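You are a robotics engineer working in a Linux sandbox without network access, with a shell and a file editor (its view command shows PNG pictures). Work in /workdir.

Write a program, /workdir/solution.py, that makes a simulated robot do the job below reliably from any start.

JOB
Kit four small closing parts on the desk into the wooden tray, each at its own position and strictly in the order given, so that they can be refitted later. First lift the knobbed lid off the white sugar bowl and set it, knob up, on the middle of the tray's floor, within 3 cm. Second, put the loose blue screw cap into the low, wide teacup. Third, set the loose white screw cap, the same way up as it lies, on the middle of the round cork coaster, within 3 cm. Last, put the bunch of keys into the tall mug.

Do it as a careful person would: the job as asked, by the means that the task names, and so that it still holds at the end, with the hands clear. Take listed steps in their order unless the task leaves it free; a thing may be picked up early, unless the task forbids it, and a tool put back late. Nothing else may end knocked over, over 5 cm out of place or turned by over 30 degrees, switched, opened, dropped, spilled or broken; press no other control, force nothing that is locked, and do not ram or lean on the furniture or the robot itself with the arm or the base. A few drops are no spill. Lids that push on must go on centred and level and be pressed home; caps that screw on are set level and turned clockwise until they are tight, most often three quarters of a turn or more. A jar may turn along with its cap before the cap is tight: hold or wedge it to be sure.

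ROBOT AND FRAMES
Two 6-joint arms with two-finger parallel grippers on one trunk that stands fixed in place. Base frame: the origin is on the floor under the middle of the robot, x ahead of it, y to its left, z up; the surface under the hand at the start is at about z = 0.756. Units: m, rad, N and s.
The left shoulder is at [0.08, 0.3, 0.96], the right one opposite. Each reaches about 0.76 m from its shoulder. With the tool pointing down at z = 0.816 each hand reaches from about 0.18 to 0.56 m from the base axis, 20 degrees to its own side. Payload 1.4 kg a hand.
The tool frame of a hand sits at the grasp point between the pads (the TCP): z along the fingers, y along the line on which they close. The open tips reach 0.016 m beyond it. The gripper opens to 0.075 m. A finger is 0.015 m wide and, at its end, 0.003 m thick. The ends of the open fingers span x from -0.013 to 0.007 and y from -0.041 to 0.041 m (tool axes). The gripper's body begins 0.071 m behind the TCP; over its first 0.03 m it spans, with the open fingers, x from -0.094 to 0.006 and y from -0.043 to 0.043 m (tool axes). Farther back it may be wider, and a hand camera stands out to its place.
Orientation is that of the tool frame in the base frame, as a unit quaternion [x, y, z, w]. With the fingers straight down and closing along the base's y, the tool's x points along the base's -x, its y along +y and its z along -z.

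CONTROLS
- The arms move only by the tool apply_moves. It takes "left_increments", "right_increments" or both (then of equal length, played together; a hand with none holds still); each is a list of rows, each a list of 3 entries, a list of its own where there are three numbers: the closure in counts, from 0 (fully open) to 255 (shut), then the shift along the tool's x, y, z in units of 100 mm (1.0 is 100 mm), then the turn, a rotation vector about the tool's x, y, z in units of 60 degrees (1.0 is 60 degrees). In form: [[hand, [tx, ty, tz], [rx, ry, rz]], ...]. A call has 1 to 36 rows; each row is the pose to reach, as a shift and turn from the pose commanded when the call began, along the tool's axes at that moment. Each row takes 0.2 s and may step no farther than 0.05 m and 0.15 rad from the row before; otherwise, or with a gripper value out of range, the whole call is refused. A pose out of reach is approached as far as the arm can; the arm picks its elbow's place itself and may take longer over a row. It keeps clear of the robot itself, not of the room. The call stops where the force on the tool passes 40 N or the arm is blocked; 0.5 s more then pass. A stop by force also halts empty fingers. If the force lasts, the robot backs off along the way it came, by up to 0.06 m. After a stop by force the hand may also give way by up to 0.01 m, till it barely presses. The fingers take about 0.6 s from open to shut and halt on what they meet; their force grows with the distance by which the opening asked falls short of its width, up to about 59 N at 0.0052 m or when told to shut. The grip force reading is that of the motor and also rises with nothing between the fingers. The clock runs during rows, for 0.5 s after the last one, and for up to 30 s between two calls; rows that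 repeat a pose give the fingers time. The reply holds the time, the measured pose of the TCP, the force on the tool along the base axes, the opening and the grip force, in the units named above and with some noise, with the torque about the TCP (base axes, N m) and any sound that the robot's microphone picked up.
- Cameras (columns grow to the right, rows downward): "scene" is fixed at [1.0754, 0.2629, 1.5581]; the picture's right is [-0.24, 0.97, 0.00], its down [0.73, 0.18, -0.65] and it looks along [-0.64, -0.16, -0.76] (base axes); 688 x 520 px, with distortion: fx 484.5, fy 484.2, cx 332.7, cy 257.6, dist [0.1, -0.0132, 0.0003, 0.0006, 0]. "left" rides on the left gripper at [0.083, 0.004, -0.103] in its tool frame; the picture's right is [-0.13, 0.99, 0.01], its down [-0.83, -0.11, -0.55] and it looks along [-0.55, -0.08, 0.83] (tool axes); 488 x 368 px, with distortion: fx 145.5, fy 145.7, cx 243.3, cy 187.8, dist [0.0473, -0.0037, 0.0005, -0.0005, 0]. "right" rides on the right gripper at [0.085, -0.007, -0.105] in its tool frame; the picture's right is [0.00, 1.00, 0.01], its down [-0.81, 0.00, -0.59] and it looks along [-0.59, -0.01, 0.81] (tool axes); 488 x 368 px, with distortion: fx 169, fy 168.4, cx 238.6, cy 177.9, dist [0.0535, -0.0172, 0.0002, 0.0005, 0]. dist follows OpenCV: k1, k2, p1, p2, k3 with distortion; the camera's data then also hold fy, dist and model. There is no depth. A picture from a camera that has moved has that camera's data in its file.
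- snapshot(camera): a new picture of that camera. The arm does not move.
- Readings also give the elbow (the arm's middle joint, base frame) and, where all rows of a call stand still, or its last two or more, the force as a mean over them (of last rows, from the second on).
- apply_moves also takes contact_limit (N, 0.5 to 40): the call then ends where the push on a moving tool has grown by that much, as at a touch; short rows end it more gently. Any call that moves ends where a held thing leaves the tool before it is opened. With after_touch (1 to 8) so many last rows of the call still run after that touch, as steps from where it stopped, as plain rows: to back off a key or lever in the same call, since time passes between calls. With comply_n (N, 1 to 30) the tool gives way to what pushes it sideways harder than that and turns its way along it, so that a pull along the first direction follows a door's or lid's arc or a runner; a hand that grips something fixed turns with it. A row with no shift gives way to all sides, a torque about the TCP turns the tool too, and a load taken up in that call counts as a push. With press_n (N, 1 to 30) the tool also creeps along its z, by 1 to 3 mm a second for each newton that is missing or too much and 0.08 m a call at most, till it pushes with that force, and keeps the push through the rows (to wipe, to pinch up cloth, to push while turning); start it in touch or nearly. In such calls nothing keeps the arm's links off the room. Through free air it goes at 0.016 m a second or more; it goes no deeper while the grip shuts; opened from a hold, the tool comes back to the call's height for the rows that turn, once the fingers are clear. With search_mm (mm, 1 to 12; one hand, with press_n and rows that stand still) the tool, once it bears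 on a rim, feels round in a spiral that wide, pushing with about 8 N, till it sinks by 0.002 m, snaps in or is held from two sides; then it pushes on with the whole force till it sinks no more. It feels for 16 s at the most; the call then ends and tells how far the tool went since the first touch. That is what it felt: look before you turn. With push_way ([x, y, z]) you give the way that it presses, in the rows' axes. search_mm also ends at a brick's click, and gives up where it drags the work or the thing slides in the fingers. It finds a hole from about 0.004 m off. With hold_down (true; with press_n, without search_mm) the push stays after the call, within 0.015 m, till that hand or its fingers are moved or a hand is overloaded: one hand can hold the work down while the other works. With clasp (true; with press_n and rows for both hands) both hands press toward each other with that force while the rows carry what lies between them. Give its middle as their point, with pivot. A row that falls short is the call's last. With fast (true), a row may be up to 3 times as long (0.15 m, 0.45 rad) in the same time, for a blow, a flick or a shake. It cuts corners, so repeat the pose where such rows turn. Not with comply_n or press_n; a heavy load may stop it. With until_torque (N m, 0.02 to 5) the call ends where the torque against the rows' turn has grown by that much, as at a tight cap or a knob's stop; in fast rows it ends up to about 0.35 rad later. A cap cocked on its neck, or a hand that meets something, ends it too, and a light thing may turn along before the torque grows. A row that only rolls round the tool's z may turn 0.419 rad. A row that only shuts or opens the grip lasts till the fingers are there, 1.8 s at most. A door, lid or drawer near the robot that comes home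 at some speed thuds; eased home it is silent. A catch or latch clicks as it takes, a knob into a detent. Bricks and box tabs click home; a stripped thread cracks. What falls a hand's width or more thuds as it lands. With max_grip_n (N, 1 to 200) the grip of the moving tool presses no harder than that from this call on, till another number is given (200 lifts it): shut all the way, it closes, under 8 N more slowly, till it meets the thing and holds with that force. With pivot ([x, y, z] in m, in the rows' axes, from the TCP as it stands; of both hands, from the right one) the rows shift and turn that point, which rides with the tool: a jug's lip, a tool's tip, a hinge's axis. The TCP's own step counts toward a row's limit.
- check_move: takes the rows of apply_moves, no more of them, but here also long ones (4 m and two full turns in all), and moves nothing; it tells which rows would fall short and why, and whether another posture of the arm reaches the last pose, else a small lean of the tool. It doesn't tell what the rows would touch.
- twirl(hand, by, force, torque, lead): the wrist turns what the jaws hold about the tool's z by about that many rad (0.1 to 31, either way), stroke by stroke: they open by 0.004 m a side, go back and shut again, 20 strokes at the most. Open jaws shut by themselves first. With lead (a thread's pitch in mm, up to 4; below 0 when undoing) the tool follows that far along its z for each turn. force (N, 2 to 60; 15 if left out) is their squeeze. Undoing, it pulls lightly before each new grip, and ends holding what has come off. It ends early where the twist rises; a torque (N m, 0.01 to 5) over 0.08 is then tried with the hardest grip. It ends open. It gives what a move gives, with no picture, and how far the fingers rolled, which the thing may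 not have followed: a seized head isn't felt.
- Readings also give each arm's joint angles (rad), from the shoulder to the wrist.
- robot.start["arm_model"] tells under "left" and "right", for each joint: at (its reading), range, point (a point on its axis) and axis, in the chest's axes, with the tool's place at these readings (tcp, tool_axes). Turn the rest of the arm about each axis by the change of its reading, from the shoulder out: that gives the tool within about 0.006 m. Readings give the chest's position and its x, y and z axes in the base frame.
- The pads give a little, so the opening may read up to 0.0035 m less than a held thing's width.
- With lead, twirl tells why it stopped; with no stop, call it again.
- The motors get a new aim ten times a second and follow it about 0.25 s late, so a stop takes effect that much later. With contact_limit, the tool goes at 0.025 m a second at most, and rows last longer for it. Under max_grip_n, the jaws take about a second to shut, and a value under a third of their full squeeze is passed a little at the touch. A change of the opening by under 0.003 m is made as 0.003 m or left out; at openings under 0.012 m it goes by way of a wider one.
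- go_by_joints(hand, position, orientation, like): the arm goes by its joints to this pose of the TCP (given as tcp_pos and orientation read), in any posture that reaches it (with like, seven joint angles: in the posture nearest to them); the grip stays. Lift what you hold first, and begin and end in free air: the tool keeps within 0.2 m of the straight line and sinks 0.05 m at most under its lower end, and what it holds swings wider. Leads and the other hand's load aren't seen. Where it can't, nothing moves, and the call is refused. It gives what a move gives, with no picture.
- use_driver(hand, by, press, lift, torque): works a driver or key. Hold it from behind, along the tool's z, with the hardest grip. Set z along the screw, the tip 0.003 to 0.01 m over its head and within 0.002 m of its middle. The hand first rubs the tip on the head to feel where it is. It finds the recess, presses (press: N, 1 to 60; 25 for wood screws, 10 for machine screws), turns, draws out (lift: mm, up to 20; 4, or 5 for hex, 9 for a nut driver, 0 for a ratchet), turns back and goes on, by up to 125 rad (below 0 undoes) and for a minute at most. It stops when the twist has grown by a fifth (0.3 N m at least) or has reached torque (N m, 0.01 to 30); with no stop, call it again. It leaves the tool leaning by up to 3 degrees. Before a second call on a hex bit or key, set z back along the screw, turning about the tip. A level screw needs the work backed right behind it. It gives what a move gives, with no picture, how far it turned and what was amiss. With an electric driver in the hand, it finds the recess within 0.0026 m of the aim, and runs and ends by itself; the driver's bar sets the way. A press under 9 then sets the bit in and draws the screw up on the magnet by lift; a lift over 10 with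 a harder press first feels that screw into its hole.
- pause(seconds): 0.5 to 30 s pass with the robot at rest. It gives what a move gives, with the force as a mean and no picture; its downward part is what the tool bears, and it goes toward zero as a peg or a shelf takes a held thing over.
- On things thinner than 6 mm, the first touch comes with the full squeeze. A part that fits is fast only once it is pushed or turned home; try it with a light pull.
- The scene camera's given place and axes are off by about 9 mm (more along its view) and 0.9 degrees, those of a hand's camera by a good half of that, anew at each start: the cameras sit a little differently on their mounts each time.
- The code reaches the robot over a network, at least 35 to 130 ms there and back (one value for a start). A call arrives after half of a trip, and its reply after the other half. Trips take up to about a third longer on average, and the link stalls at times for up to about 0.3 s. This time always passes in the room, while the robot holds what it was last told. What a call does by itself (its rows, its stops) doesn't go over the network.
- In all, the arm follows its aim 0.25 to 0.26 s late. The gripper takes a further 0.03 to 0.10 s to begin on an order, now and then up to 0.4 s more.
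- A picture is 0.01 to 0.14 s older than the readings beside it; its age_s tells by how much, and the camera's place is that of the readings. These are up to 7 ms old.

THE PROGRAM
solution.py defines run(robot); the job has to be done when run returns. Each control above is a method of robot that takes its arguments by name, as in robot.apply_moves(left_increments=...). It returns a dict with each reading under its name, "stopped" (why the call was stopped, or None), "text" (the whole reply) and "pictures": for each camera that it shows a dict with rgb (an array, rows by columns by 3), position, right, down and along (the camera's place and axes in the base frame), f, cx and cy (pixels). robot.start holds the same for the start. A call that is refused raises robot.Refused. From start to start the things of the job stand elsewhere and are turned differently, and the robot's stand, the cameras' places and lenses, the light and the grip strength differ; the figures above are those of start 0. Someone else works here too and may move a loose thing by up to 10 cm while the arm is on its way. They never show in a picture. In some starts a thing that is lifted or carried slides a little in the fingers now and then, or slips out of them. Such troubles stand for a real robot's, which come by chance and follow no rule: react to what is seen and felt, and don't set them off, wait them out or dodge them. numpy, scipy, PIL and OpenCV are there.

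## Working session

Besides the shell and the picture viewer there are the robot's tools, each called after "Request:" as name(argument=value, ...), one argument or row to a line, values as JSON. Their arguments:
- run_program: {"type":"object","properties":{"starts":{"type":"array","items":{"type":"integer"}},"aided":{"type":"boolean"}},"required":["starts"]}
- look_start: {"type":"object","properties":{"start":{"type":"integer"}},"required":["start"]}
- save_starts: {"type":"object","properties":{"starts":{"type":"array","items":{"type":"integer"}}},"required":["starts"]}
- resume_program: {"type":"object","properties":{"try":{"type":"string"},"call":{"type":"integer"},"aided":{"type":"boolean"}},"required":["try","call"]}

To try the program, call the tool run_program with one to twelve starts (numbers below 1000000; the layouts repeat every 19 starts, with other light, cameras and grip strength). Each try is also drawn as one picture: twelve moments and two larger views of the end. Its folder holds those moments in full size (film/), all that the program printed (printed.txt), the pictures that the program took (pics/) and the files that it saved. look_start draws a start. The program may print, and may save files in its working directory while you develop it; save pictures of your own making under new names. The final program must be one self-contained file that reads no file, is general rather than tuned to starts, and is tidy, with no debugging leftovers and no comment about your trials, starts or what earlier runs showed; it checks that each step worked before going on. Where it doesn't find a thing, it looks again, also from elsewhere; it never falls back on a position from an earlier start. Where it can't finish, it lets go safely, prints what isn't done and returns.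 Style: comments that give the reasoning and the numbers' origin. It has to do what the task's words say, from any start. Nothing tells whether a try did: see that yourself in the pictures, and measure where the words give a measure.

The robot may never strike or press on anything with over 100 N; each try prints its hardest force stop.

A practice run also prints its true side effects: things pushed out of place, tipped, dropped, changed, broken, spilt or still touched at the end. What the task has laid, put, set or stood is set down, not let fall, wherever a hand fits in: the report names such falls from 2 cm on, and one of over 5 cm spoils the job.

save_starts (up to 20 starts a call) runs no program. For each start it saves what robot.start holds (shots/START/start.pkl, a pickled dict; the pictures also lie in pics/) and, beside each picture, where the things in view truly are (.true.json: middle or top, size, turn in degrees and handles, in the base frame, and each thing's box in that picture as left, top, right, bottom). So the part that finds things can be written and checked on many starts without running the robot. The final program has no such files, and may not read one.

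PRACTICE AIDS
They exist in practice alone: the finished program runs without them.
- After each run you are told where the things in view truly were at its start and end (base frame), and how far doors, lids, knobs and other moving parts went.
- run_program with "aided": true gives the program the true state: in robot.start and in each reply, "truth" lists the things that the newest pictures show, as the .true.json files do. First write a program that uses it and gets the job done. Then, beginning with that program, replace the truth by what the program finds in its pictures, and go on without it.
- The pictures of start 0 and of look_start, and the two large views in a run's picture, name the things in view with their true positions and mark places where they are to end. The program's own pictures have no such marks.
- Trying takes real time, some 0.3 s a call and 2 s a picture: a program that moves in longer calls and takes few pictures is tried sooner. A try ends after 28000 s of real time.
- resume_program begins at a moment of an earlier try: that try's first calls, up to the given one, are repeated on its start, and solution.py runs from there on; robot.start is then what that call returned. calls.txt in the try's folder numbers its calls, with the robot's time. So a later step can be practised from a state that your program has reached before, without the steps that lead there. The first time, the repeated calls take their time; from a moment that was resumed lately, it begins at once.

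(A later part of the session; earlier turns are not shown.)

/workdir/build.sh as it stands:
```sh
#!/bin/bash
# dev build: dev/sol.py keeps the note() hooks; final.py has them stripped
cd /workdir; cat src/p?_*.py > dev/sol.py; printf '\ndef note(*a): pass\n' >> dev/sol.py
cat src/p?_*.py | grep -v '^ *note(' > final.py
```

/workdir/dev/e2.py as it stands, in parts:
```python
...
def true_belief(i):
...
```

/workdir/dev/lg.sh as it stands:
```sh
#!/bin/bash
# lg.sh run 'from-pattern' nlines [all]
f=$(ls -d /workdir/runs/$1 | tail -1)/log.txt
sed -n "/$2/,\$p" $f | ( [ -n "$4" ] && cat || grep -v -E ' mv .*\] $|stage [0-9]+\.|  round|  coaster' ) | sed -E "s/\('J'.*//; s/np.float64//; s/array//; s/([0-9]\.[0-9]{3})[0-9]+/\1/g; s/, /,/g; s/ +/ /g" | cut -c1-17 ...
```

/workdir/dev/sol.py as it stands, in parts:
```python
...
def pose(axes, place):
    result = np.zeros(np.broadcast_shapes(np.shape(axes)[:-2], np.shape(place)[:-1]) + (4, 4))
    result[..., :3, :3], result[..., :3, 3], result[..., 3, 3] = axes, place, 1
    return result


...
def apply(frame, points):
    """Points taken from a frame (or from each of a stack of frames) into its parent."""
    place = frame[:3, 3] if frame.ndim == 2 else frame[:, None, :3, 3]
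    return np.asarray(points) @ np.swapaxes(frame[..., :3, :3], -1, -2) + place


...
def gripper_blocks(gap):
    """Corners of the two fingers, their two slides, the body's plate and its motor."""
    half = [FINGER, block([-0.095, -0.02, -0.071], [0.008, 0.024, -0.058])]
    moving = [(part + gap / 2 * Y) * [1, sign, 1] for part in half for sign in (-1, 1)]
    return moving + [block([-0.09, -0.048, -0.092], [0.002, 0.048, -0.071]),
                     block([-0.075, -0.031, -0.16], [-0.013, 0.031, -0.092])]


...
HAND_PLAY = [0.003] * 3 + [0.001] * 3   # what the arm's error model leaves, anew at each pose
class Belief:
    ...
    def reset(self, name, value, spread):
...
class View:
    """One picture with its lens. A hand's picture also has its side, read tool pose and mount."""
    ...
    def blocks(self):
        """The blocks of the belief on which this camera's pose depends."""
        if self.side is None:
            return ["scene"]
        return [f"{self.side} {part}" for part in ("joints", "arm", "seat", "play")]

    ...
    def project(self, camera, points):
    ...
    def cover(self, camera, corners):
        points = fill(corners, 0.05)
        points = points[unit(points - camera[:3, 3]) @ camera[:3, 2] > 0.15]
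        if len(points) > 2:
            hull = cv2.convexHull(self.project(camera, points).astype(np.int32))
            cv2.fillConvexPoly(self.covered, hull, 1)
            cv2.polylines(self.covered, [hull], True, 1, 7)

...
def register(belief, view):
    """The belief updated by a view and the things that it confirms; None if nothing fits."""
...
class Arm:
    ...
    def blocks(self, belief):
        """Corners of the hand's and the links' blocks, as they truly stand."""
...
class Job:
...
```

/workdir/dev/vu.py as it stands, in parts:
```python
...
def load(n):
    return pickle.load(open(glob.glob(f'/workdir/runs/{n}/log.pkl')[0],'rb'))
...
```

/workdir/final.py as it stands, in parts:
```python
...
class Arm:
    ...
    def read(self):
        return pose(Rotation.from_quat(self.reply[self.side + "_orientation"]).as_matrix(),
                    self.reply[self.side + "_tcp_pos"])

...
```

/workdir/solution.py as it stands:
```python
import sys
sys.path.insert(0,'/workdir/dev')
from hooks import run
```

View /workdir/v/a.png

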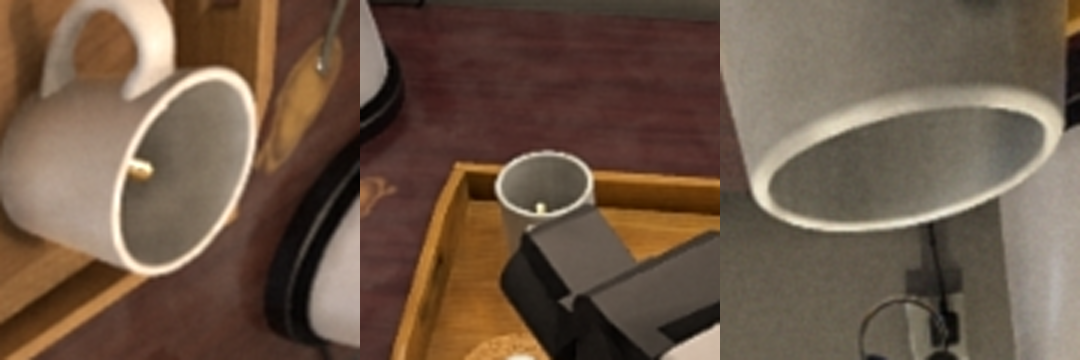

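```bash
cd /workdir; for s in 124 125 122; do dev/lg.sh 030_start$s 'GRIP blue' 14 | grep -E 'GRIP|RELEASE|DOWN'; done; cat dev/e2.py | head -40
```

```text
 105 GRIP blue cap ('right',5.55,18,'lean 45 head 18 at [561.8,-150.7,774.0]',49.9) 
 131 DOWN blue cap lean 45 head 18 at [566.0,-149.1,771.6] desk [753.6]
 137 RELEASE blue cap (5.48,'lean 60 head 40 at [680.4,-12.0,829.2]',34.1)
 142 RELEASE blue cap (5.25,'lean 60 head 40 at [680.5,-11.7,829.9]',34.1)
 115 GRIP blue cap ('right',3.21,12,'lean 30 head 12 at [508.6,-222.8,786.2]',50.1) 
 139 DOWN blue cap lean 30 head 12 at [509.1,-221.9,785.9] desk [766.0]
 144 RELEASE blue cap (3.11,'lean 44 head 19 at [667.3,-87.5,828.3]',48.0)
 150 RELEASE blue cap (2.92,'lean 44 head 19 at [667.8,-87.5,829.2]',48.0)
 122 GRIP blue cap ('right',1.29,48,'lean 20 head 48 at [327.4,-19.8,770.7]',50.0) 
 140 DOWN blue cap lean 20 head 48 at [327.5,-17.3,771.1] desk [751.8]
 145 RELEASE blue cap (0.76,'lean 20 head 18 at [464.5,-171.6,800.0]',61.5)
 151 RELEASE blue cap (0.52,'lean 20 head 18 at [464.4,-171.6,800.0]',61.5)
 162 DOWN blue cap lean 20 head 18 at [465.5,-171.8,800.1] desk [751.8]
 163 DOWN blue cap lean 20 head 18 at [465.4,-171.4,800.1] desk [751.8]
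import sys,pickle,json,time,sol,types
from sol import *
from e1 import truth
def true_belief(i):
    th=[]
    for c in('scene','left','right'): th+=json.load(open(f'/workdir/shots/{i}/pics/000_{c}.true.json'))['things']
    T=truth(th);b=Belief();z=T['tray'][0][2];b.mean[0]=z
    for n in('tray','teacup','mug','lid','coaster','keys'): t=T[n][0];b.place(n,t,max(t[2]-z,0),t[3])
    b.place('bowl',b['lid'],0)
    c=sorted(T['cap'],key=lambda t:tray_coordinates(b,t)[0]);b.place('white cap',c[0],0);b.place('blue cap',c[-1],0)
    d=pickle.load(open(f'/workdir/shots/{i}/start.pkl','rb'))
    arms={}
    for s in SIDES:
        r=pose(Rotation.from_quat(d[s+'_orientation']).as_matrix(),d[s+'_tcp_pos'])
        arms[s]=types.SimpleNamespace(read=r,mount=inv(r)@View(d['pictures'][s]).given)
    return b,arms
def describe(b,n,arms):
    t=time.time();P=Planner(b,n,arms);goal=goal_of(b,n);c_,g,stop=P.transfer();g=g._replace(cost=c_);pre=''
    if g is None: return f'{n[0]} NONE'
    ln=lambda T:round(np.degrees(np.arccos(np.clip(-T[2,2],-1,1))))
    held=inv(g.tool)@thing_pose(b,n)
    if stop is not None:
        th=stop@held;pre=f'[{g.hold.side[0].upper()} {g.cost:.1f} ln{ln(g.tool)} to {(tray_coordinates(b,th[:3,3])*100).round()}] '
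        b=copy.deepcopy(b);b.place(n,th[:3,3],th[2,3]-b['desk'][0],np.arctan2(th[1,0],th[0,0]));P=Planner(b,n,arms);c_,g,stop=P.transfer();g=g._replace(cost=c_)
        if stop is not None: return pre+f' AGAIN {g.cost:.1f}'
        held=inv(g.tool)@thing_pose(b,n)
    r=P.release(g.hold.side,held);th=r.tool@held;H=apply(th,PARTS[n].hull)
    return f'{n[0]} {pre}{g.hold.side[0].upper()}{round(np.degrees(g.hold.angle)) if n=="keys" else ""} {g.cost-r.cost-.3:.1f}+{r.cost-.3:.1f} ln{ln(g.tool)}/{ln(r.tool)} o{norm(H.mean(0)[:2]-goal[:2])*1000:.0f} f{(H[:,2].min()-goal[2])*1000:.0f} t{np.degrees(np.arccos(min(1,th[2,2]))):.0f} {time.time()-t:.0f}s'
if __name__=='__main__':
  for i in map(int,sys.argv[2:]):
    b,arms=true_belief(i);o=[]
    for n in PARTS:
        if sys.argv[1]=='k':
            if n=='keys':
                for yaw in range(0,360,90): b.mean[b.slots[n][3]]=np.radians(yaw+i*20);o.append(describe(b,n,arms))
        else: o.append(describe(b,n,arms))
        g=goal_of(b,n)
        if PARTS[n].goal in CUPS: b.found.discard(n)
        else: b.place(n,g,g[2]-b['desk'][0])
    print(i,' | '.join(o),flush=True)
```

```bash
cd /workdir; ./build.sh; grep -n '.\{101,\}' final.py; grep -n 'note' final.py; python3 -c "import ast;ast.parse(open('final.py').read())"; cp -r src src_bak3; cp final.py solution.py
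```

```text
(no output)
```

Request:
run_program(
  starts=[129,130,131,132,133,134,135,136,137,138,139,140],
)

```text
start 129: the program ran to its end; ended at 220 s after 155 calls; force stops 0; side effects: none; picture: runs/031_start129/film.png
truly, at the start (base frame, m): sugar bowl lid middle [0.484, 0.233, 0.83], turned 26.0 degrees; wooden tray middle [0.577, -0.014, 0.785], turned -137.0 degrees; bottle cap middle [0.329, 0.041, 0.761], turned 131.0 degrees; teacup middle [0.453, -0.085, 0.794], turned 133.0 degrees; bottle cap middle [0.601, 0.294, 0.761], turned 127.0 degrees; coaster middle [0.633, 0.133, 0.766], turned 133.0 degrees; bunch of keys middle [0.369, 0.151, 0.758], turned 173.0 degrees; mug middle [0.708, 0.036, 0.811], turned 133.0 degrees; used glass middle [0.452, -0.34, 0.804], turned -170.0 degrees; crumpled tissue middle [0.389, -0.219, 0.767]; sugar bowl middle [0.484, 0.233, 0.787], turned 140.0 degrees; crumpled tissue middle [0.352, -0.415, 0.765]; leftover water bottle middle [0.502, -0.46, 0.861], turned -130.0 degrees; bottle cap middle [0.502, -0.46, 0.964], turned -130.0 degrees; crumpled tissue middle [0.172, -0.432, 0.765]; empty drink can middle [0.615, -0.506, 0.809], turned -124.0 degrees
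truly, at the end (base frame, m): sugar bowl lid middle [0.578, -0.014, 0.781], turned 7.0 degrees; wooden tray middle [0.577, -0.014, 0.785], turned -137.0 degrees; bottle cap middle [0.46, -0.095, 0.777], turned 104.0 degrees; teacup middle [0.454, -0.086, 0.794], turned 129.0 degrees; bottle cap middle [0.634, 0.131, 0.776], turned 131.0 degrees; coaster middle [0.633, 0.133, 0.766], turned 133.0 degrees; bunch of keys middle [0.726, 0.028, 0.795], turned -67.0 degrees; mug middle [0.708, 0.036, 0.811], turned 133.0 degrees; bottle cap middle [0.502, -0.46, 0.964], turned -130.0 degrees; crumpled tissue middle [0.389, -0.219, 0.767]; used glass middle [0.452, -0.34, 0.804], turned -170.0 degrees; crumpled tissue middle [0.352, -0.415, 0.765]; crumpled tissue middle [0.172, -0.432, 0.765]; sugar bowl middle [0.483, 0.233, 0.787], turned 139.0 degrees; leftover water bottle middle [0.502, -0.46, 0.861], turned -130.0 degrees; crumpled tissue middle [0.188, -0.62, 0.766]
truly, parts that move: desk left drawer slides from 0 (shut) to 350 (open) mm: 0 at the start, 0 to 0 on the way, 0 at the end
All four parts are kitted.

start 130: the program ran to its end; ended at 230 s after 168 calls; force stops 0; side effects: none; picture: runs/031_start130/film.png
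truly, at the start (base frame, m): sugar bowl lid middle [0.503, 0.211, 0.827], turned -97.0 degrees; wooden tray middle [0.597, -0.009, 0.782], turned -133.0 degrees; bottle cap middle [0.337, 0.026, 0.758], turned 139.0 degrees; teacup middle [0.478, -0.09, 0.791], turned 137.0 degrees; bottle cap middle [0.584, 0.316, 0.758], turned 134.0 degrees; coaster middle [0.642, 0.141, 0.763], turned 137.0 degrees; bunch of keys middle [0.389, 0.143, 0.754], turned -58.0 degrees; mug middle [0.724, 0.05, 0.807], turned 137.0 degrees; used glass middle [0.49, -0.344, 0.801], turned 120.0 degrees; crumpled tissue middle [0.424, -0.228, 0.764]; sugar bowl middle [0.503, 0.211, 0.783], turned 125.0 degrees; crumpled tissue middle [0.401, -0.426, 0.762]; leftover water bottle middle [0.559, -0.462, 0.857], turned -124.0 degrees; bottle cap middle [0.559, -0.462, 0.96], turned -124.0 degrees; crumpled tissue middle [0.223, -0.456, 0.762]; empty water bottle middle [0.483, -0.556, 0.857], turned 118.0 degrees
truly, at the end (base frame, m): sugar bowl lid middle [0.599, -0.01, 0.778], turned -115.0 degrees; wooden tray middle [0.597, -0.009, 0.782], turned -133.0 degrees; bottle cap middle [0.486, -0.098, 0.774], turned 117.0 degrees; teacup middle [0.478, -0.09, 0.791], turned 137.0 degrees; bottle cap middle [0.644, 0.138, 0.773], turned 143.0 degrees; coaster middle [0.642, 0.14, 0.763], turned 137.0 degrees; bunch of keys middle [0.733, 0.042, 0.792], turned -29.0 degrees; mug middle [0.724, 0.05, 0.807], turned 137.0 degrees; crumpled tissue middle [0.424, -0.228, 0.764]; crumpled tissue middle [0.223, -0.456, 0.762]; crumpled tissue middle [0.401, -0.426, 0.762]; used glass middle [0.49, -0.344, 0.801], turned 120.0 degrees; bottle cap middle [0.559, -0.462, 0.96], turned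 -124.0 degrees; sugar bowl middle [0.503, 0.212, 0.783], turned 125.0 degrees; leftover water bottle middle [0.559, -0.462, 0.857], turned -124.0 degrees; empty water bottle middle [0.483, -0.556, 0.857], turned 118.0 degrees
truly, parts that move: desk left drawer slides from 0 (shut) to 350 (open) mm: 0 at the start, 0 to 0 on the way, 0 at the end; kettle lid turns from 0 (shut) to 82 (open) degrees: -0 at the start, -0 to -0 on the way, -0 at the end
All four parts are kitted.

start 131: the program ran to its end; ended at 336 s after 202 calls; force stops 0; side effects: none; picture: runs/031_start131/film.png
truly, at the start (base frame, m): sugar bowl lid middle [0.47, 0.268, 0.841], turned 17.0 degrees; wooden tray middle [0.591, 0.032, 0.796], turned -129.0 degrees; bottle cap middle [0.32, 0.053, 0.772], turned 140.0 degrees; teacup middle [0.478, -0.056, 0.805], turned 141.0 degrees; bottle cap middle [0.549, 0.348, 0.772], turned 142.0 degrees; coaster middle [0.626, 0.184, 0.777], turned 141.0 degrees; bunch of keys middle [0.369, 0.128, 0.768], turned -69.0 degrees; mug middle [0.714, 0.099, 0.821], turned 141.0 degrees; sugar bowl middle [0.47, 0.268, 0.797], turned 159.0 degrees; crumpled tissue middle [0.434, -0.198, 0.778]; crumpled tissue middle [0.424, -0.398, 0.776]; used glass middle [0.53, -0.313, 0.815], turned -168.0 degrees; leftover water bottle middle [0.578, -0.417, 0.871], turned -125.0 degrees; crumpled tissue middle [0.249, -0.439, 0.776]; bottle cap middle [0.578, -0.417, 0.974], turned -125.0 degrees; empty water bottle middle [0.533, -0.502, 0.871], turned 158.0 degrees
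truly, at the end (base frame, m): sugar bowl lid middle [0.593, 0.031, 0.792], turned -3.0 degrees; wooden tray middle [0.591, 0.032, 0.796], turned -129.0 degrees; bottle cap middle [0.485, -0.064, 0.788], turned 116.0 degrees; teacup middle [0.478, -0.056, 0.805], turned 141.0 degrees; bottle cap middle [0.628, 0.184, 0.787], turned 177.0 degrees; coaster middle [0.626, 0.184, 0.777], turned 141.0 degrees; bunch of keys middle [0.73, 0.088, 0.812], turned -32.0 degrees; mug middle [0.714, 0.099, 0.821], turned 141.0 degrees; crumpled tissue middle [0.249, -0.439, 0.776]; sugar bowl middle [0.468, 0.267, 0.797], turned 158.0 degrees; crumpled tissue middle [0.424, -0.398, 0.776]; crumpled tissue middle [0.434, -0.198, 0.778]; bottle cap middle [0.578, -0.417, 0.974], turned -125.0 degrees; used glass middle [0.53, -0.313, 0.815], turned -168.0 degrees; leftover water bottle middle [0.578, -0.417, 0.871], turned -125.0 degrees; empty water bottle middle [0.533, -0.502, 0.871], turned 158.0 degrees
truly, parts that move: desk left drawer slides from 0 (shut) to 350 (open) mm: 0 at the start, 0 to 0 on the way, 0 at the end; kettle lid turns from 0 (shut) to 82 (open) degrees: -0 at the start, -0 to -0 on the way, -0 at the end
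Setback: the keys went out of sight.
Setback: the keys went out of sight.
Setback: the keys went out of sight.
Setback: the keys went out of sight.
Setback: the keys went out of sight.
All four parts are kitted.

start 132: the program ran to its end; ended at 294 s after 192 calls; force stops 0; side effects: none; picture: runs/031_start132/film.png
truly, at the start (base frame, m): sugar bowl lid middle [0.466, 0.236, 0.84], turned -60.0 degrees; wooden tray middle [0.572, 0.003, 0.795], turned -135.0 degrees; bottle cap middle [0.3, 0.062, 0.771], turned 129.0 degrees; teacup middle [0.45, -0.073, 0.804], turned 135.0 degrees; bottle cap middle [0.57, 0.303, 0.771], turned 132.0 degrees; coaster middle [0.622, 0.151, 0.776], turned 135.0 degrees; bunch of keys middle [0.395, 0.13, 0.768], turned 155.0 degrees; mug middle [0.701, 0.058, 0.821], turned 135.0 degrees; used glass middle [0.468, -0.322, 0.814], turned 87.0 degrees; sugar bowl middle [0.466, 0.236, 0.797], turned 121.0 degrees; crumpled tissue middle [0.392, -0.21, 0.777]; crumpled tissue middle [0.362, -0.407, 0.775]; leftover water bottle middle [0.499, -0.453, 0.871], turned -120.0 degrees; bottle cap middle [0.499, -0.453, 0.974], turned -120.0 degrees; crumpled tissue middle [0.183, -0.431, 0.775]; empty drink can middle [0.634, -0.476, 0.822], turned -167.0 degrees
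truly, at the end (base frame, m): sugar bowl lid middle [0.572, 0.002, 0.791], turned -79.0 degrees; wooden tray middle [0.572, 0.003, 0.795], turned -135.0 degrees; bottle cap middle [0.461, -0.085, 0.787], turned 58.0 degrees; teacup middle [0.45, -0.073, 0.804], turned 135.0 degrees; bottle cap middle [0.623, 0.152, 0.786], turned 132.0 degrees; coaster middle [0.621, 0.151, 0.776], turned 135.0 degrees; bunch of keys middle [0.719, 0.048, 0.813], turned -31.0 degrees; mug middle [0.701, 0.058, 0.821], turned 135.0 degrees; bottle cap middle [0.499, -0.453, 0.974], turned -120.0 degrees; crumpled tissue middle [0.392, -0.21, 0.777]; crumpled tissue middle [0.362, -0.407, 0.775]; used glass middle [0.468, -0.322, 0.814], turned 87.0 degrees; crumpled tissue middle [0.183, -0.431, 0.775]; sugar bowl middle [0.465, 0.237, 0.797], turned 120.0 degrees; leftover water bottle middle [0.499, -0.453, 0.871], turned -120.0 degrees; empty water bottle middle [0.45, -0.602, 0.871], turned 177.0 degrees
All four parts are kitted.

start 133: the program ran to its end; ended at 225 s after 166 calls; force stops 0; side effects: none; picture: runs/031_start133/film.png
truly, at the start (base frame, m): sugar bowl lid middle [0.479, 0.268, 0.832], turned 44.0 degrees; wooden tray middle [0.593, 0.041, 0.787], turned -132.0 degrees; bottle cap middle [0.34, 0.068, 0.763], turned 143.0 degrees; teacup middle [0.477, -0.043, 0.796], turned 138.0 degrees; bottle cap middle [0.573, 0.34, 0.763], turned 136.0 degrees; coaster middle [0.634, 0.192, 0.768], turned 138.0 degrees; bunch of keys middle [0.362, 0.151, 0.759], turned 9.0 degrees; mug middle [0.718, 0.103, 0.812], turned 138.0 degrees; sugar bowl middle [0.479, 0.268, 0.788], turned 150.0 degrees; used glass middle [0.499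, -0.287, 0.806], turned 170.0 degrees; crumpled tissue middle [0.409, -0.382, 0.767]; crumpled tissue middle [0.427, -0.183, 0.769]; leftover water bottle middle [0.544, -0.415, 0.862], turned -120.0 degrees; bottle cap middle [0.544, -0.415, 0.965], turned -120.0 degrees; crumpled tissue middle [0.232, -0.417, 0.767]; empty drink can middle [0.673, -0.431, 0.818], turned -94.0 degrees
truly, at the end (base frame, m): sugar bowl lid middle [0.596, 0.04, 0.783], turned 24.0 degrees; wooden tray middle [0.593, 0.041, 0.787], turned -132.0 degrees; bottle cap middle [0.486, -0.052, 0.779], turned 131.0 degrees; teacup middle [0.477, -0.043, 0.796], turned 138.0 degrees; bottle cap middle [0.634, 0.19, 0.778], turned 171.0 degrees; coaster middle [0.634, 0.192, 0.768], turned 138.0 degrees; bunch of keys middle [0.728, 0.095, 0.795], turned -15.0 degrees; mug middle [0.718, 0.103, 0.812], turned 138.0 degrees; crumpled tissue middle [0.232, -0.417, 0.767]; bottle cap middle [0.544, -0.415, 0.965], turned -120.0 degrees; crumpled tissue middle [0.409, -0.382, 0.767]; sugar bowl middle [0.479, 0.269, 0.788], turned 151.0 degrees; crumpled tissue middle [0.427, -0.183, 0.769]; used glass middle [0.499, -0.287, 0.806], turned 170.0 degrees; leftover water bottle middle [0.544, -0.415, 0.862], turned -120.0 degrees; crumpled tissue middle [0.267, -0.602, 0.767]
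truly, parts that move: desk left drawer slides from 0 (shut) to 350 (open) mm: 0 at the start, 0 to 0 on the way, 0 at the end
All four parts are kitted.

start 134: the program ran to its end; ended at 228 s after 168 calls; force stops 0; side effects: none; picture: runs/031_start134/film.png
truly, at the start (base frame, m): sugar bowl lid middle [0.405, -0.042, 0.844], turned 37.0 degrees; wooden tray middle [0.645, 0.017, 0.799], turned -50.0 degrees; bottle cap middle [0.569, -0.243, 0.775], turned -139.0 degrees; teacup middle [0.71, -0.111, 0.808], turned -140.0 degrees; bottle cap middle [0.328, 0.055, 0.775], turned -136.0 degrees; coaster middle [0.502, 0.081, 0.78], turned -140.0 degrees; bunch of keys middle [0.491, -0.17, 0.771], turned 89.0 degrees; mug middle [0.602, 0.151, 0.824], turned -140.0 degrees; blue cleaning cloth middle [0.375, 0.397, 0.779], its own corners [[0.39, 0.494, 0.771], [0.38, 0.49, 0.776], [0.361, 0.496, 0.778], [0.391, 0.491, 0.785]], 29% lying open; teaspoon middle [0.52, 0.284, 0.775], turned -138.0 degrees; desk left drawer middle [0.251, 0.338, 0.665], slid to 0.0 (shut 0.0, open 0.35); sugar bowl middle [0.405, -0.042, 0.8], turned -158.0 degrees; kettle middle [0.584, 0.53, 0.882], turned 130.0 degrees; sponge middle [0.225, 0.525, 0.784]; kettle lid middle [0.601, 0.508, 0.982], turned to -0.0 degrees (shut 0.0, open 82.0); kettle base middle [0.604, 0.506, 0.779], turned 130.0 degrees
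truly, at the end (base frame, m): sugar bowl lid middle [0.646, 0.018, 0.795], turned 73.0 degrees; wooden tray middle [0.645, 0.017, 0.799], turned -50.0 degrees; bottle cap middle [0.716, -0.103, 0.791], turned -126.0 degrees; teacup middle [0.709, -0.11, 0.808], turned -140.0 degrees; bottle cap middle [0.498, 0.082, 0.79], turned -145.0 degrees; coaster middle [0.502, 0.081, 0.78], turned -140.0 degrees; bunch of keys middle [0.61, 0.162, 0.807], turned 38.0 degrees; mug middle [0.602, 0.151, 0.824], turned -140.0 degrees; blue cleaning cloth middle [0.375, 0.397, 0.779], its own corners [[0.39, 0.494, 0.771], [0.38, 0.49, 0.776], [0.361, 0.496, 0.778], [0.391, 0.491, 0.785]], 29% lying open; sponge middle [0.225, 0.525, 0.784]; teaspoon middle [0.52, 0.284, 0.775], turned -138.0 degrees; desk left drawer middle [0.251, 0.338, 0.665], slid to 0.0 (shut 0.0, open 0.35); spray bottle middle [0.152, 0.602, 0.903], turned -89.0 degrees; spray bottle trigger middle [0.152, 0.638, 0.993], turned to -0.0 degrees (shut 0.0, open 20.0); sugar bowl middle [0.403, -0.041, 0.8], turned -160.0 degrees; kettle lid middle [0.601, 0.508, 0.982], turned to -0.0 degrees (shut 0.0, open 82.0)
truly, parts that move: desk left drawer slides from 0 (shut) to 350 (open) mm: 0 at the start, 0 to 0 on the way, 0 at the end; kettle lid turns from 0 (shut) to 82 (open) degrees: -0 at the start, -0 to -0 on the way, -0 at the end; spray bottle trigger turns from 0 (shut) to 20 (open) degrees: -0 at the start, -0 to -0 on the way, -0 at the end; table lamp switch slides from 0 (shut) to 2 (open) mm: -0 at the start, -0 to -0 on the way, -0 at the end
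All four parts are kitted.

start 135: the program ran to its end; ended at 230 s after 169 calls; force stops 0; side effects: none; picture: runs/031_start135/film.png
truly, at the start (base frame, m): sugar bowl lid middle [0.49, 0.083, 0.834], turned 1.0 degrees; wooden tray middle [0.706, -0.019, 0.789], turned -91.0 degrees; bottle cap middle [0.49, -0.156, 0.765], turned 174.0 degrees; teacup middle [0.672, -0.159, 0.798], turned 179.0 degrees; bottle cap middle [0.495, 0.211, 0.765], turned 178.0 degrees; coaster middle [0.638, 0.122, 0.77], turned 179.0 degrees; bunch of keys middle [0.491, -0.031, 0.762], turned 8.0 degrees; mug middle [0.76, 0.11, 0.815], turned 179.0 degrees; sugar bowl middle [0.49, 0.083, 0.791], turned 173.0 degrees; crumpled tissue middle [0.726, -0.297, 0.771]; teaspoon middle [0.756, 0.26, 0.765], turned 168.0 degrees; desk left drawer middle [0.615, 0.481, 0.656], slid to 0.0 (shut 0.0, open 0.35); blue cleaning cloth middle [0.747, 0.445, 0.77], its own corners [[0.821, 0.509, 0.761], [0.812, 0.512, 0.767], [0.802, 0.529, 0.768], [0.821, 0.506, 0.776]], 29% lying open; sponge middle [0.715, 0.596, 0.774]
truly, at the end (base frame, m): sugar bowl lid middle [0.713, 0.001, 0.785], turned -6.0 degrees; wooden tray middle [0.706, -0.019, 0.789], turned -91.0 degrees; bottle cap middle [0.688, -0.158, 0.781], turned 168.0 degrees; teacup middle [0.672, -0.159, 0.798], turned 178.0 degrees; bottle cap middle [0.633, 0.125, 0.78], turned 172.0 degrees; coaster middle [0.638, 0.122, 0.77], turned 179.0 degrees; bunch of keys middle [0.775, 0.108, 0.798], turned -1.0 degrees; mug middle [0.76, 0.11, 0.815], turned 179.0 degrees; sugar bowl middle [0.487, 0.081, 0.791], turned 174.0 degrees
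truly, parts that move: desk left drawer slides from 0 (shut) to 350 (open) mm: 0 at the start, 0 to 0 on the way, 0 at the end; kettle lid turns from 0 (shut) to 82 (open) degrees: -0 at the start, -0 to -0 on the way, -0 at the end
All four parts are kitted.

start 136: the program ran to its end; ended at 691 s after 334 calls; force stops 0; side effects: none; picture: runs/031_start136/film.png
truly, at the start (base frame, m): sugar bowl lid middle [0.41, -0.036, 0.844], turned 164.0 degrees; wooden tray middle [0.637, 0.033, 0.799], turned -50.0 degrees; bottle cap middle [0.559, -0.215, 0.775], turned -136.0 degrees; teacup middle [0.704, -0.094, 0.808], turned -140.0 degrees; bottle cap middle [0.338, 0.066, 0.775], turned -141.0 degrees; coaster middle [0.493, 0.094, 0.78], turned -140.0 degrees; bunch of keys middle [0.469, -0.138, 0.771], turned 70.0 degrees; mug middle [0.592, 0.166, 0.825], turned -140.0 degrees; teaspoon middle [0.422, 0.293, 0.775], turned -122.0 degrees; blue cleaning cloth middle [0.362, 0.409, 0.779], its own corners [[0.375, 0.505, 0.771], [0.366, 0.502, 0.777], [0.347, 0.508, 0.778], [0.377, 0.503, 0.786]], 29% lying open; desk left drawer middle [0.238, 0.348, 0.666], slid to 0.0 (shut 0.0, open 0.35); sugar bowl middle [0.41, -0.036, 0.801], turned -152.0 degrees; sponge middle [0.238, 0.507, 0.784]; kettle middle [0.569, 0.545, 0.882], turned 130.0 degrees; kettle lid middle [0.586, 0.523, 0.983], turned to -0.0 degrees (shut 0.0, open 82.0); kettle base middle [0.589, 0.521, 0.78], turned 130.0 degrees
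truly, at the end (base frame, m): sugar bowl lid middle [0.638, 0.033, 0.795], turned -159.0 degrees; wooden tray middle [0.637, 0.033, 0.799], turned -50.0 degrees; bottle cap middle [0.715, -0.085, 0.791], turned -116.0 degrees; teacup middle [0.704, -0.094, 0.808], turned -140.0 degrees; bottle cap middle [0.492, 0.094, 0.79], turned -144.0 degrees; coaster middle [0.493, 0.094, 0.78], turned -140.0 degrees; bunch of keys middle [0.469, -0.138, 0.771], turned 70.0 degrees; mug middle [0.592, 0.166, 0.825], turned -140.0 degrees; blue cleaning cloth middle [0.362, 0.409, 0.779], its own corners [[0.375, 0.505, 0.771], [0.366, 0.502, 0.777], [0.347, 0.508, 0.778], [0.377, 0.503, 0.786]], 29% lying open; teaspoon middle [0.422, 0.293, 0.775], turned -122.0 degrees; sponge middle [0.238, 0.507, 0.784]; spray bottle middle [0.157, 0.586, 0.903], turned -102.0 degrees; desk left drawer middle [0.238, 0.348, 0.666], slid to 0.0 (shut 0.0, open 0.35); sugar bowl middle [0.408, -0.035, 0.801], turned -151.0 degrees; kettle lid middle [0.586, 0.523, 0.983], turned to -0.0 degrees (shut 0.0, open 82.0); kettle middle [0.569, 0.545, 0.882], turned 130.0 degrees
truly, parts that move: desk left drawer slides from 0 (shut) to 350 (open) mm: 0 at the start, 0 to 0 on the way, 0 at the end; kettle lid turns from 0 (shut) to 82 (open) degrees: -0 at the start, -0 to -0 on the way, -0 at the end; spray bottle trigger turns from 0 (shut) to 20 (open) degrees: -0 at the start, -0 to -0 on the way, -0 at the end; table lamp switch slides from 0 (shut) to 2 (open) mm: -0 at the start, -0 to -0 on the way, -0 at the end
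Setback: the keys can't be found.
Setback: the keys can't be found.
Setback: the keys can't be found.
Setback: the keys can't be found.
Setback: the keys can't be found.
Setback: the keys can't be found.
Setback: the keys can't be found.
Setback: the keys can't be found.
Setback: the keys can't be found.
Not done: the keys into the mug.

start 137: the program ran to its end; ended at 252 s after 168 calls; force stops 0; side effects: none; picture: runs/031_start137/film.png
truly, at the start (base frame, m): sugar bowl lid middle [0.498, 0.238, 0.826], turned -140.0 degrees; wooden tray middle [0.596, 0.01, 0.781], turned -136.0 degrees; bottle cap middle [0.329, 0.076, 0.757], turned 131.0 degrees; teacup middle [0.474, -0.064, 0.79], turned 134.0 degrees; bottle cap middle [0.603, 0.314, 0.757], turned 129.0 degrees; coaster middle [0.648, 0.158, 0.762], turned 134.0 degrees; bunch of keys middle [0.419, 0.184, 0.754], turned -134.0 degrees; mug middle [0.726, 0.063, 0.807], turned 134.0 degrees; used glass middle [0.475, -0.321, 0.8], turned 76.0 degrees; crumpled tissue middle [0.413, -0.2, 0.763]; sugar bowl middle [0.498, 0.238, 0.783], turned 135.0 degrees; crumpled tissue middle [0.381, -0.397, 0.762]; leftover water bottle middle [0.518, -0.436, 0.857], turned -128.0 degrees; bottle cap middle [0.518, -0.436, 0.96], turned -128.0 degrees; crumpled tissue middle [0.202, -0.418, 0.762]; empty drink can middle [0.64, -0.461, 0.812], turned -119.0 degrees
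truly, at the end (base frame, m): sugar bowl lid middle [0.596, 0.01, 0.777], turned -163.0 degrees; wooden tray middle [0.596, 0.01, 0.781], turned -136.0 degrees; bottle cap middle [0.484, -0.074, 0.773], turned 76.0 degrees; teacup middle [0.474, -0.065, 0.79], turned 133.0 degrees; bottle cap middle [0.648, 0.159, 0.772], turned 130.0 degrees; coaster middle [0.648, 0.158, 0.762], turned 134.0 degrees; bunch of keys middle [0.743, 0.053, 0.798], turned -26.0 degrees; mug middle [0.726, 0.063, 0.807], turned 134.0 degrees; bottle cap middle [0.518, -0.436, 0.96], turned -128.0 degrees; crumpled tissue middle [0.381, -0.397, 0.762]; crumpled tissue middle [0.202, -0.418, 0.762]; crumpled tissue middle [0.413, -0.2, 0.763]; used glass middle [0.475, -0.321, 0.8], turned 76.0 degrees; leftover water bottle middle [0.518, -0.436, 0.857], turned -128.0 degrees; sugar bowl middle [0.496, 0.239, 0.783], turned 135.0 degrees; crumpled tissue middle [0.222, -0.606, 0.762]
All four parts are kitted.

start 138: the program ran to its end; ended at 224 s after 161 calls; force stops 0; side effects: none; picture: runs/031_start138/film.png
truly, at the start (base frame, m): sugar bowl lid middle [0.479, 0.273, 0.833], turned 176.0 degrees; wooden tray middle [0.594, 0.061, 0.788], turned -129.0 degrees; bottle cap middle [0.325, 0.095, 0.764], turned 146.0 degrees; teacup middle [0.48, -0.027, 0.797], turned 141.0 degrees; bottle cap middle [0.554, 0.382, 0.764], turned 145.0 degrees; coaster middle [0.628, 0.214, 0.769], turned 141.0 degrees; bunch of keys middle [0.367, 0.165, 0.76], turned 13.0 degrees; mug middle [0.716, 0.129, 0.813], turned 141.0 degrees; sugar bowl middle [0.479, 0.273, 0.789], turned 130.0 degrees; crumpled tissue middle [0.427, -0.369, 0.768]; used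 glass middle [0.533, -0.276, 0.807], turned 148.0 degrees; crumpled tissue middle [0.437, -0.169, 0.77]; leftover water bottle middle [0.575, -0.394, 0.863], turned -124.0 degrees; crumpled tissue middle [0.252, -0.411, 0.768]; bottle cap middle [0.575, -0.394, 0.966], turned -124.0 degrees; empty water bottle middle [0.642, -0.507, 0.863], turned 101.0 degrees
truly, at the end (base frame, m): sugar bowl lid middle [0.594, 0.061, 0.784], turned 145.0 degrees; wooden tray middle [0.594, 0.061, 0.788], turned -129.0 degrees; bottle cap middle [0.487, -0.036, 0.78], turned 125.0 degrees; teacup middle [0.48, -0.027, 0.797], turned 142.0 degrees; bottle cap middle [0.629, 0.213, 0.779], turned 143.0 degrees; coaster middle [0.628, 0.214, 0.769], turned 141.0 degrees; bunch of keys middle [0.733, 0.119, 0.804], turned -39.0 degrees; mug middle [0.716, 0.129, 0.813], turned 141.0 degrees; crumpled tissue middle [0.252, -0.411, 0.768]; crumpled tissue middle [0.427, -0.369, 0.768]; sugar bowl middle [0.478, 0.274, 0.789], turned 131.0 degrees; crumpled tissue middle [0.437, -0.169, 0.77]; used glass middle [0.533, -0.276, 0.807], turned 148.0 degrees; leftover water bottle middle [0.575, -0.394, 0.863], turned -124.0 degrees; crumpled tissue middle [0.294, -0.595, 0.768]
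truly, parts that move: desk left drawer slides from 0 (shut) to 350 (open) mm: 0 at the start, 0 to 0 on the way, 0 at the end; kettle lid turns from 0 (shut) to 82 (open) degrees: -0 at the start, -0 to -0 on the way, -0 at the end
All four parts are kitted.

start 139: the program ran to its end; ended at 187 s after 132 calls; force stops 0; side effects: none; picture: runs/031_start139/film.png
truly, at the start (base frame, m): sugar bowl lid middle [0.368, -0.048, 0.84], turned 104.0 degrees; wooden tray middle [0.607, 0.042, 0.795], turned -49.0 degrees; bottle cap middle [0.539, -0.205, 0.771], turned -144.0 degrees; teacup middle [0.676, -0.085, 0.804], turned -139.0 degrees; bottle cap middle [0.31, 0.065, 0.771], turned -134.0 degrees; coaster middle [0.462, 0.101, 0.776], turned -139.0 degrees; bunch of keys middle [0.48, -0.158, 0.767], turned 171.0 degrees; mug middle [0.561, 0.174, 0.821], turned -139.0 degrees; teaspoon middle [0.424, 0.326, 0.771], turned -134.0 degrees; blue cleaning cloth middle [0.327, 0.414, 0.775], its own corners [[0.339, 0.511, 0.767], [0.33, 0.507, 0.773], [0.311, 0.513, 0.774], [0.341, 0.508, 0.782]], 29% lying open; sugar bowl middle [0.368, -0.048, 0.797], turned -139.0 degrees; kettle middle [0.532, 0.552, 0.878], turned 131.0 degrees; kettle lid middle [0.55, 0.531, 0.979], turned to -0.0 degrees (shut 0.0, open 82.0); kettle base middle [0.553, 0.529, 0.776], turned 131.0 degrees; sponge middle [0.17, 0.505, 0.78]; kettle base cord middle [0.687, 0.591, 0.79]
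truly, at the end (base frame, m): sugar bowl lid middle [0.607, 0.042, 0.791], turned 146.0 degrees; wooden tray middle [0.607, 0.042, 0.795], turned -49.0 degrees; bottle cap middle [0.689, -0.076, 0.787], turned -151.0 degrees; teacup middle [0.676, -0.085, 0.804], turned -139.0 degrees; bottle cap middle [0.458, 0.101, 0.786], turned -138.0 degrees; coaster middle [0.462, 0.101, 0.776], turned -139.0 degrees; bunch of keys middle [0.433, -0.087, 0.767], turned 166.0 degrees; mug middle [0.561, 0.174, 0.821], turned -139.0 degrees; blue cleaning cloth middle [0.327, 0.414, 0.775], its own corners [[0.339, 0.511, 0.767], [0.33, 0.507, 0.773], [0.311, 0.513, 0.774], [0.341, 0.508, 0.782]], 29% lying open; teaspoon middle [0.424, 0.326, 0.771], turned -134.0 degrees; sponge middle [0.17, 0.505, 0.78]; sugar bowl middle [0.367, -0.047, 0.797], turned -139.0 degrees; kettle lid middle [0.55, 0.531, 0.979], turned to -0.0 degrees (shut 0.0, open 82.0); desk left drawer middle [0.205, 0.352, 0.662], slid to 0.0 (shut 0.0, open 0.35); spray bottle trigger middle [0.157, 0.657, 0.989], turned to -0.0 degrees (shut 0.0, open 20.0); kettle middle [0.532, 0.552, 0.878], turned 131.0 degrees
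truly, parts that move: kettle lid turns from 0 (shut) to 82 (open) degrees: -0 at the start, -0 to -0 on the way, -0 at the end; spray bottle trigger turns from 0 (shut) to 20 (open) degrees: -0 at the start, -0 to -0 on the way, -0 at the end; desk left drawer slides from 0 (shut) to 350 (open) mm: 0 at the start, 0 to 0 on the way, 0 at the end
Setback: no hand can take the keys to the mug.
Setback: no hand can take the keys to the mug.
Setback: no hand can take the keys to the mug.
Setback: no hand can take the keys to the mug.
Setback: no hand can take the keys to the mug.
Setback: no hand can take the keys to the mug.
Setback: no hand can take the keys to the mug.
Setback: no hand can take the keys to the mug.
Not done: the keys into the mug.

start 140: the program ran to its end; ended at 246 s after 170 calls; force stops 0; side effects: none; picture: runs/031_start140/film.png
truly, at the start (base frame, m): sugar bowl lid middle [0.529, 0.182, 0.835], turned 134.0 degrees; wooden tray middle [0.627, -0.045, 0.79], turned -136.0 degrees; bottle cap middle [0.369, 0.001, 0.766], turned 129.0 degrees; teacup middle [0.503, -0.118, 0.799], turned 134.0 degrees; bottle cap middle [0.625, 0.258, 0.766], turned 133.0 degrees; coaster middle [0.68, 0.103, 0.771], turned 134.0 degrees; bunch of keys middle [0.448, 0.118, 0.763], turned -171.0 degrees; mug middle [0.757, 0.007, 0.816], turned 134.0 degrees; crumpled tissue middle [0.442, -0.253, 0.772]; used glass middle [0.513, -0.361, 0.809], turned 149.0 degrees; crumpled tissue middle [0.407, -0.45, 0.771]; sugar bowl middle [0.529, 0.182, 0.792], turned 134.0 degrees; leftover water bottle middle [0.559, -0.493, 0.866], turned -131.0 degrees; crumpled tissue middle [0.228, -0.469, 0.771]; bottle cap middle [0.559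, -0.493, 0.969], turned -131.0 degrees; empty water bottle middle [0.464, -0.624, 0.866], turned -162.0 degrees
truly, at the end (base frame, m): sugar bowl lid middle [0.621, -0.042, 0.786], turned 114.0 degrees; wooden tray middle [0.627, -0.045, 0.79], turned -136.0 degrees; teacup middle [0.505, -0.119, 0.799], turned 129.0 degrees; bottle cap middle [0.673, 0.106, 0.781], turned 111.0 degrees; coaster middle [0.68, 0.102, 0.771], turned 134.0 degrees; bunch of keys middle [0.76, -0.001, 0.809], turned -90.0 degrees; mug middle [0.757, 0.007, 0.816], turned 134.0 degrees; crumpled tissue middle [0.442, -0.253, 0.772]; crumpled tissue middle [0.228, -0.469, 0.771]; crumpled tissue middle [0.407, -0.45, 0.771]; used glass middle [0.513, -0.361, 0.809], turned 149.0 degrees; bottle cap middle [0.559, -0.493, 0.969], turned -131.0 degrees; sugar bowl middle [0.526, 0.182, 0.792], turned 134.0 degrees; leftover water bottle middle [0.559, -0.493, 0.866], turned -131.0 degrees; empty water bottle middle [0.464, -0.624, 0.866], turned -162.0 degrees; crumpled tissue middle [0.247, -0.658, 0.771]
truly, parts that move: kettle lid turns from 0 (shut) to 82 (open) degrees: -0 at the start, -0 to -0 on the way, -0 at the end
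All four parts are kitted.
```

```bash
cd /workdir; for s in 136 131 139; do ls runs/031_start$s/pics/*.png | xargs -n1 basename | sed 's/.png//; s/scene/s/; s/left/l/; s/right/r/' | head -62 | tail -n +24 | tr '\n' ' '; echo; done
cat > dev/crop.py <<'E'
# crop.py run x,y,z half zoom name... : crops around a base-frame point, appended side by side
import sys,json,glob
from sol import *
def crops(run,p,half,zoom,names):
    out=[]
    for n in names:
        f=glob.glob(f'/workdir/runs/{run}/pics/{n}_*.png')[-1];d=json.load(open(f[:-3]+'json'));d['rgb']=cv2.imread(f);v=View(d)
        c=v.project(v.given,np.array(p)).astype(int).clip(0,np.array(v.rgb.shape[1::-1]));h=half if 'scene' not in f else half//2
        out.append(cv2.resize(cv2.copyMakeBorder(v.rgb,h,h,h,h,0)[c[1]:c[1]+2*h,c[0]:c[0]+2*h],(2*half*zoom,)*2,interpolation=cv2.INTER_CUBIC))
    return np.hstack(out)
E
```

```text
110_l 126_s 127_l 146_s 147_s 150_r 154_r 159_l 162_l 167_r 168_s 171_l 174_s 177_r 181_r 185_l 189_l 193_r 194_s 197_l 199_s 202_r 205_r 210_l 213_l 218_r 219_s 222_l 224_s 227_r 230_r 235_l 238_l 243_r 244_s 247_l 249_s 252_r 255_r 
103_s 106_s 107_l 125_s 126_l 143_s 144_s 147_s 148_l 149_s 152_s 154_s 155_l 156_s 159_s 161_s 162_l 163_s 166_s 168_s 169_l 170_s 173_s 175_s 176_l 177_s 180_s 182_s 183_l 185_s 186_l 188_s 189_l 206_s 207_l 223_s 224_s 225_s 226_s 
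109_l 122_s 123_l 141_s 142_s 143_s 144_s 145_s 146_s 147_s 148_s 149_s 150_s 151_s 152_s 153_s 
```

Request:
save_starts(
  starts=[131,136,139],
)

```text
shots/131: start.pkl, pics/000_scene.true.json, pics/000_right.true.json, pics/000_left.true.json
shots/136: start.pkl, pics/000_scene.true.json, pics/000_right.true.json, pics/000_left.true.json
shots/139: start.pkl, pics/000_scene.true.json, pics/000_right.true.json, pics/000_left.true.json
```

```bash
cd /workdir/dev; python3 - <<'E'
from crop import *
cv2.imwrite('/workdir/v/a.png',np.vstack([crops('031_start136',(.469,-.138,.771),70,2,['147','150','154','171','177']),crops('031_start131',(.369,.128,.768),70,2,['144','148','155','176','186'])]))
E
```

```text
(no output)
```

View /workdir/v/a.png

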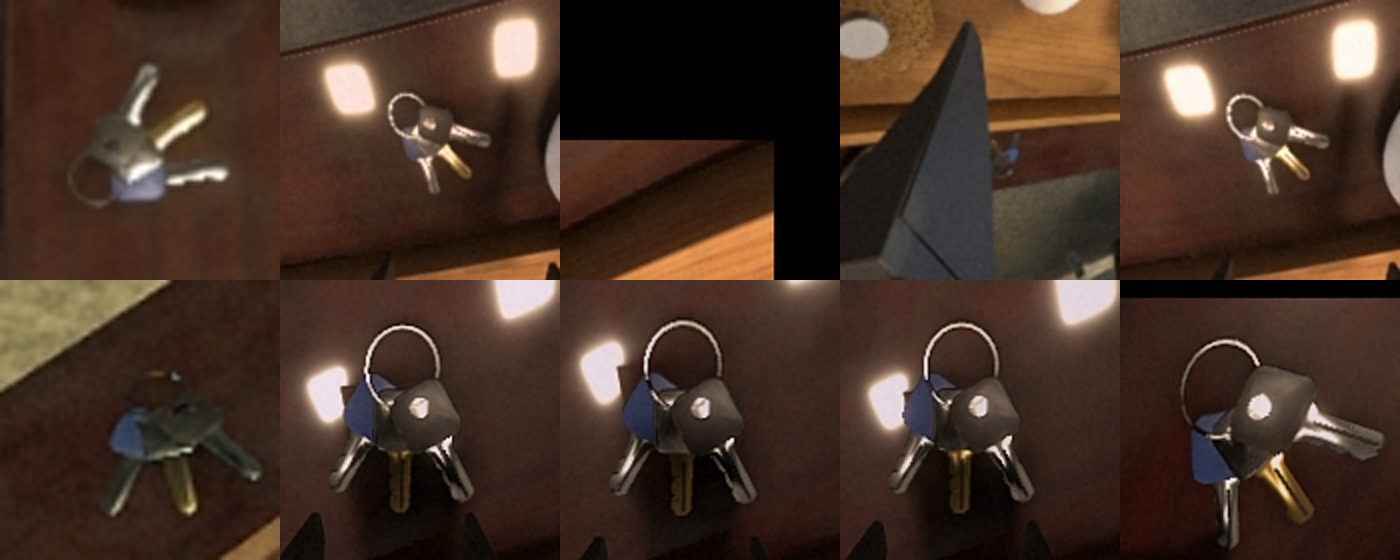

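```bash
cd /workdir/dev; cat e1.py | head -30; ls ../runs | cut -c1-3 | uniq -c | tr '\n' ' '; cat > k1.py <<'E'
# dataset of registered views for the keys: /tmp/kv/<run>_<pic>.pkl = (belief, view(no gradients), true keys)
import os,glob,sys
from e2 import *
cv2.setNumThreads(1);os.makedirs('/tmp/kv',exist_ok=True)
jobs=[(f'shots/{i}',int(i)) for i in sorted(os.listdir('/workdir/shots'))]+[('runs/'+r,int(r.split('start')[1])) for r in sorted(os.listdir('/workdir/runs')) if r[:3] in('016','017','021','029','030','031')]
for d,i in jobs[int(sys.argv[1])::2]:
    b0,_=true_belief(i%19);K=b0['keys'].copy();b0.found-={'keys','lid','blue cap','white cap'}
    for n in b0.found: b0.reset(n,b0[n],[.0005,.0005,.0002,.002,.01])
    b0.reset('desk',b0['desk'],[.0005]);mounts={};count={'scene':0,'left':0,'right':0};st=pickle.load(open(f'/workdir/shots/{i%19}/start.pkl','rb'));b=b0
    F=sorted(glob.glob(f'/workdir/{d}/pics/???_*.png'));V=[]
    for f in F:
        p=json.load(open(f[:-3]+'json'));p['rgb']=cv2.imread(f)[...,::-1];v=View(p);s=f[:-4].split('_')[-1]
        if s!='scene':
            if s not in mounts: mounts[s]=inv(pose(Rotation.from_quat(st[s+'_orientation']).as_matrix(),st[s+'_tcp_pos']))@v.given
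            v.side,v.mount,v.tool=s,mounts[s],v.given@inv(mounts[s])
        V.append((f,s,v))
    if d.startswith('shots'): V=[x for x in V if x[1]=='scene']
    else: V=[x for k,x in enumerate(V) if k==3 or x[1]!='scene']
    for f,s,v in V:
        if v.side:
            for c in gripper_blocks(.075)+gripper_blocks(.05): v.cover(v.given,apply(v.tool,c))
        elif d.startswith('shots'):
            job=Job(types.SimpleNamespace(start=st))
            for a in job.arms.values():
                for c in a.blocks(b): v.cover(v.given,c)
        if v.side: b.reset(s+' play',np.zeros(6),np.array(HAND_PLAY)*2)
        r=register(b,v)
        if r: b=r[0]
        v.gradients=None;bb=copy.deepcopy(b)
        if d.startswith('shots'): bb.found.add('lid')
        pickle.dump((bb,v,K),open(f"/tmp/kv/{d.split('/')[1].replace('_start','-')}_{os.path.basename(f)[:5]}.pkl",'wb'))
E
time (python3 k1.py 0 & python3 k1.py 1; wait); ls /tmp/kv | wc -l; du -sh /tmp/kv
```

```text
import sys,pickle,json,time,numpy as np,sol
from sol import *
np.set_printoptions(precision=1,suppress=True,linewidth=200)
def truth(tr):
    o={};caps=[]
    for t in tr:
        k={'wooden tray':'tray','teacup':'teacup','mug':'mug','bottle cap':'cap','sugar bowl lid':'lid','sugar bowl':'bowl','coaster':'coaster','bunch of keys':'keys'}.get(t['name'])
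        if k is None or t['centre'][2]>0.94: continue
        c=np.array(t['centre']);yaw=np.radians(t['yaw']);c[2]=t['foot_top_z'][0];c-=about(Z,yaw)[:,0]*dict(teacup=0.0118,mug=0.0181).get(k,0)
        o.setdefault(k,[]).append(np.r_[c,yaw,t.get('tilt',0)])
    return o
def errors(b,tr,align=True):
    T=truth(tr);t=T['tray'][0];e=b['tray'];dy=(t[3]-e[3]+np.pi/2)%np.pi-np.pi/2;o={}
    for n in sorted(b.found):
        k='cap' if 'cap' in n else n
        if k not in T or n=='tray': continue
        p=t[:2]+about(Z,dy)[:2,:2]@(b[n][:2]-e[:2]) if align else b[n][:2]
        o[n]=round(min(norm(p-q[:2]) for q in T[k])*1000,1)
        if n=='keys': o['kyaw']=round(np.degrees((b[n][3]+dy-T[k][0][3]+np.pi)%(2*np.pi)-np.pi))
    return {k:float(v) for k,v in o.items()}
if __name__=='__main__':
  for i in map(int,sys.argv[1:]):
    d=pickle.load(open(f'/workdir/shots/{i}/start.pkl','rb'));tr=json.load(open(f'/workdir/shots/{i}/pics/000_scene.true.json'))['things']
    N=[];sol.note=lambda *a:N.append(a)
    t=time.time();s=Sight();seen=s.take_in(View(d['pictures']['scene']),set(SHAPES))
    r=[a[1] for a in N if a[0]=='round']
    print(i,f'{time.time()-t:.0f}s','miss',set(SHAPES)-seen,' '.join(f'{k[:4]} {v}' for k,v in errors(s.belief,tr).items()),'|',' '.join(f'{a[0][0]}{a[1]:.2f}' for a in N if a[0]!='round'),' '.join(f'{k[0]}{v[0]:.2f}' for k,v in r[0].items()) if r else '')
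      1 002       2 003       1 004       1 005       9 006       1 007       4 008       1 009       1 010       1 011       4 012      12 013       1 014       8 015       8 016      10 017       2 018       1 019       1 020      12 021       1 028       8 029       8 030      12 031 
Still running in the background as job /tmp/bash_jobs.1000/eb874e7609de (pid 9458).
```

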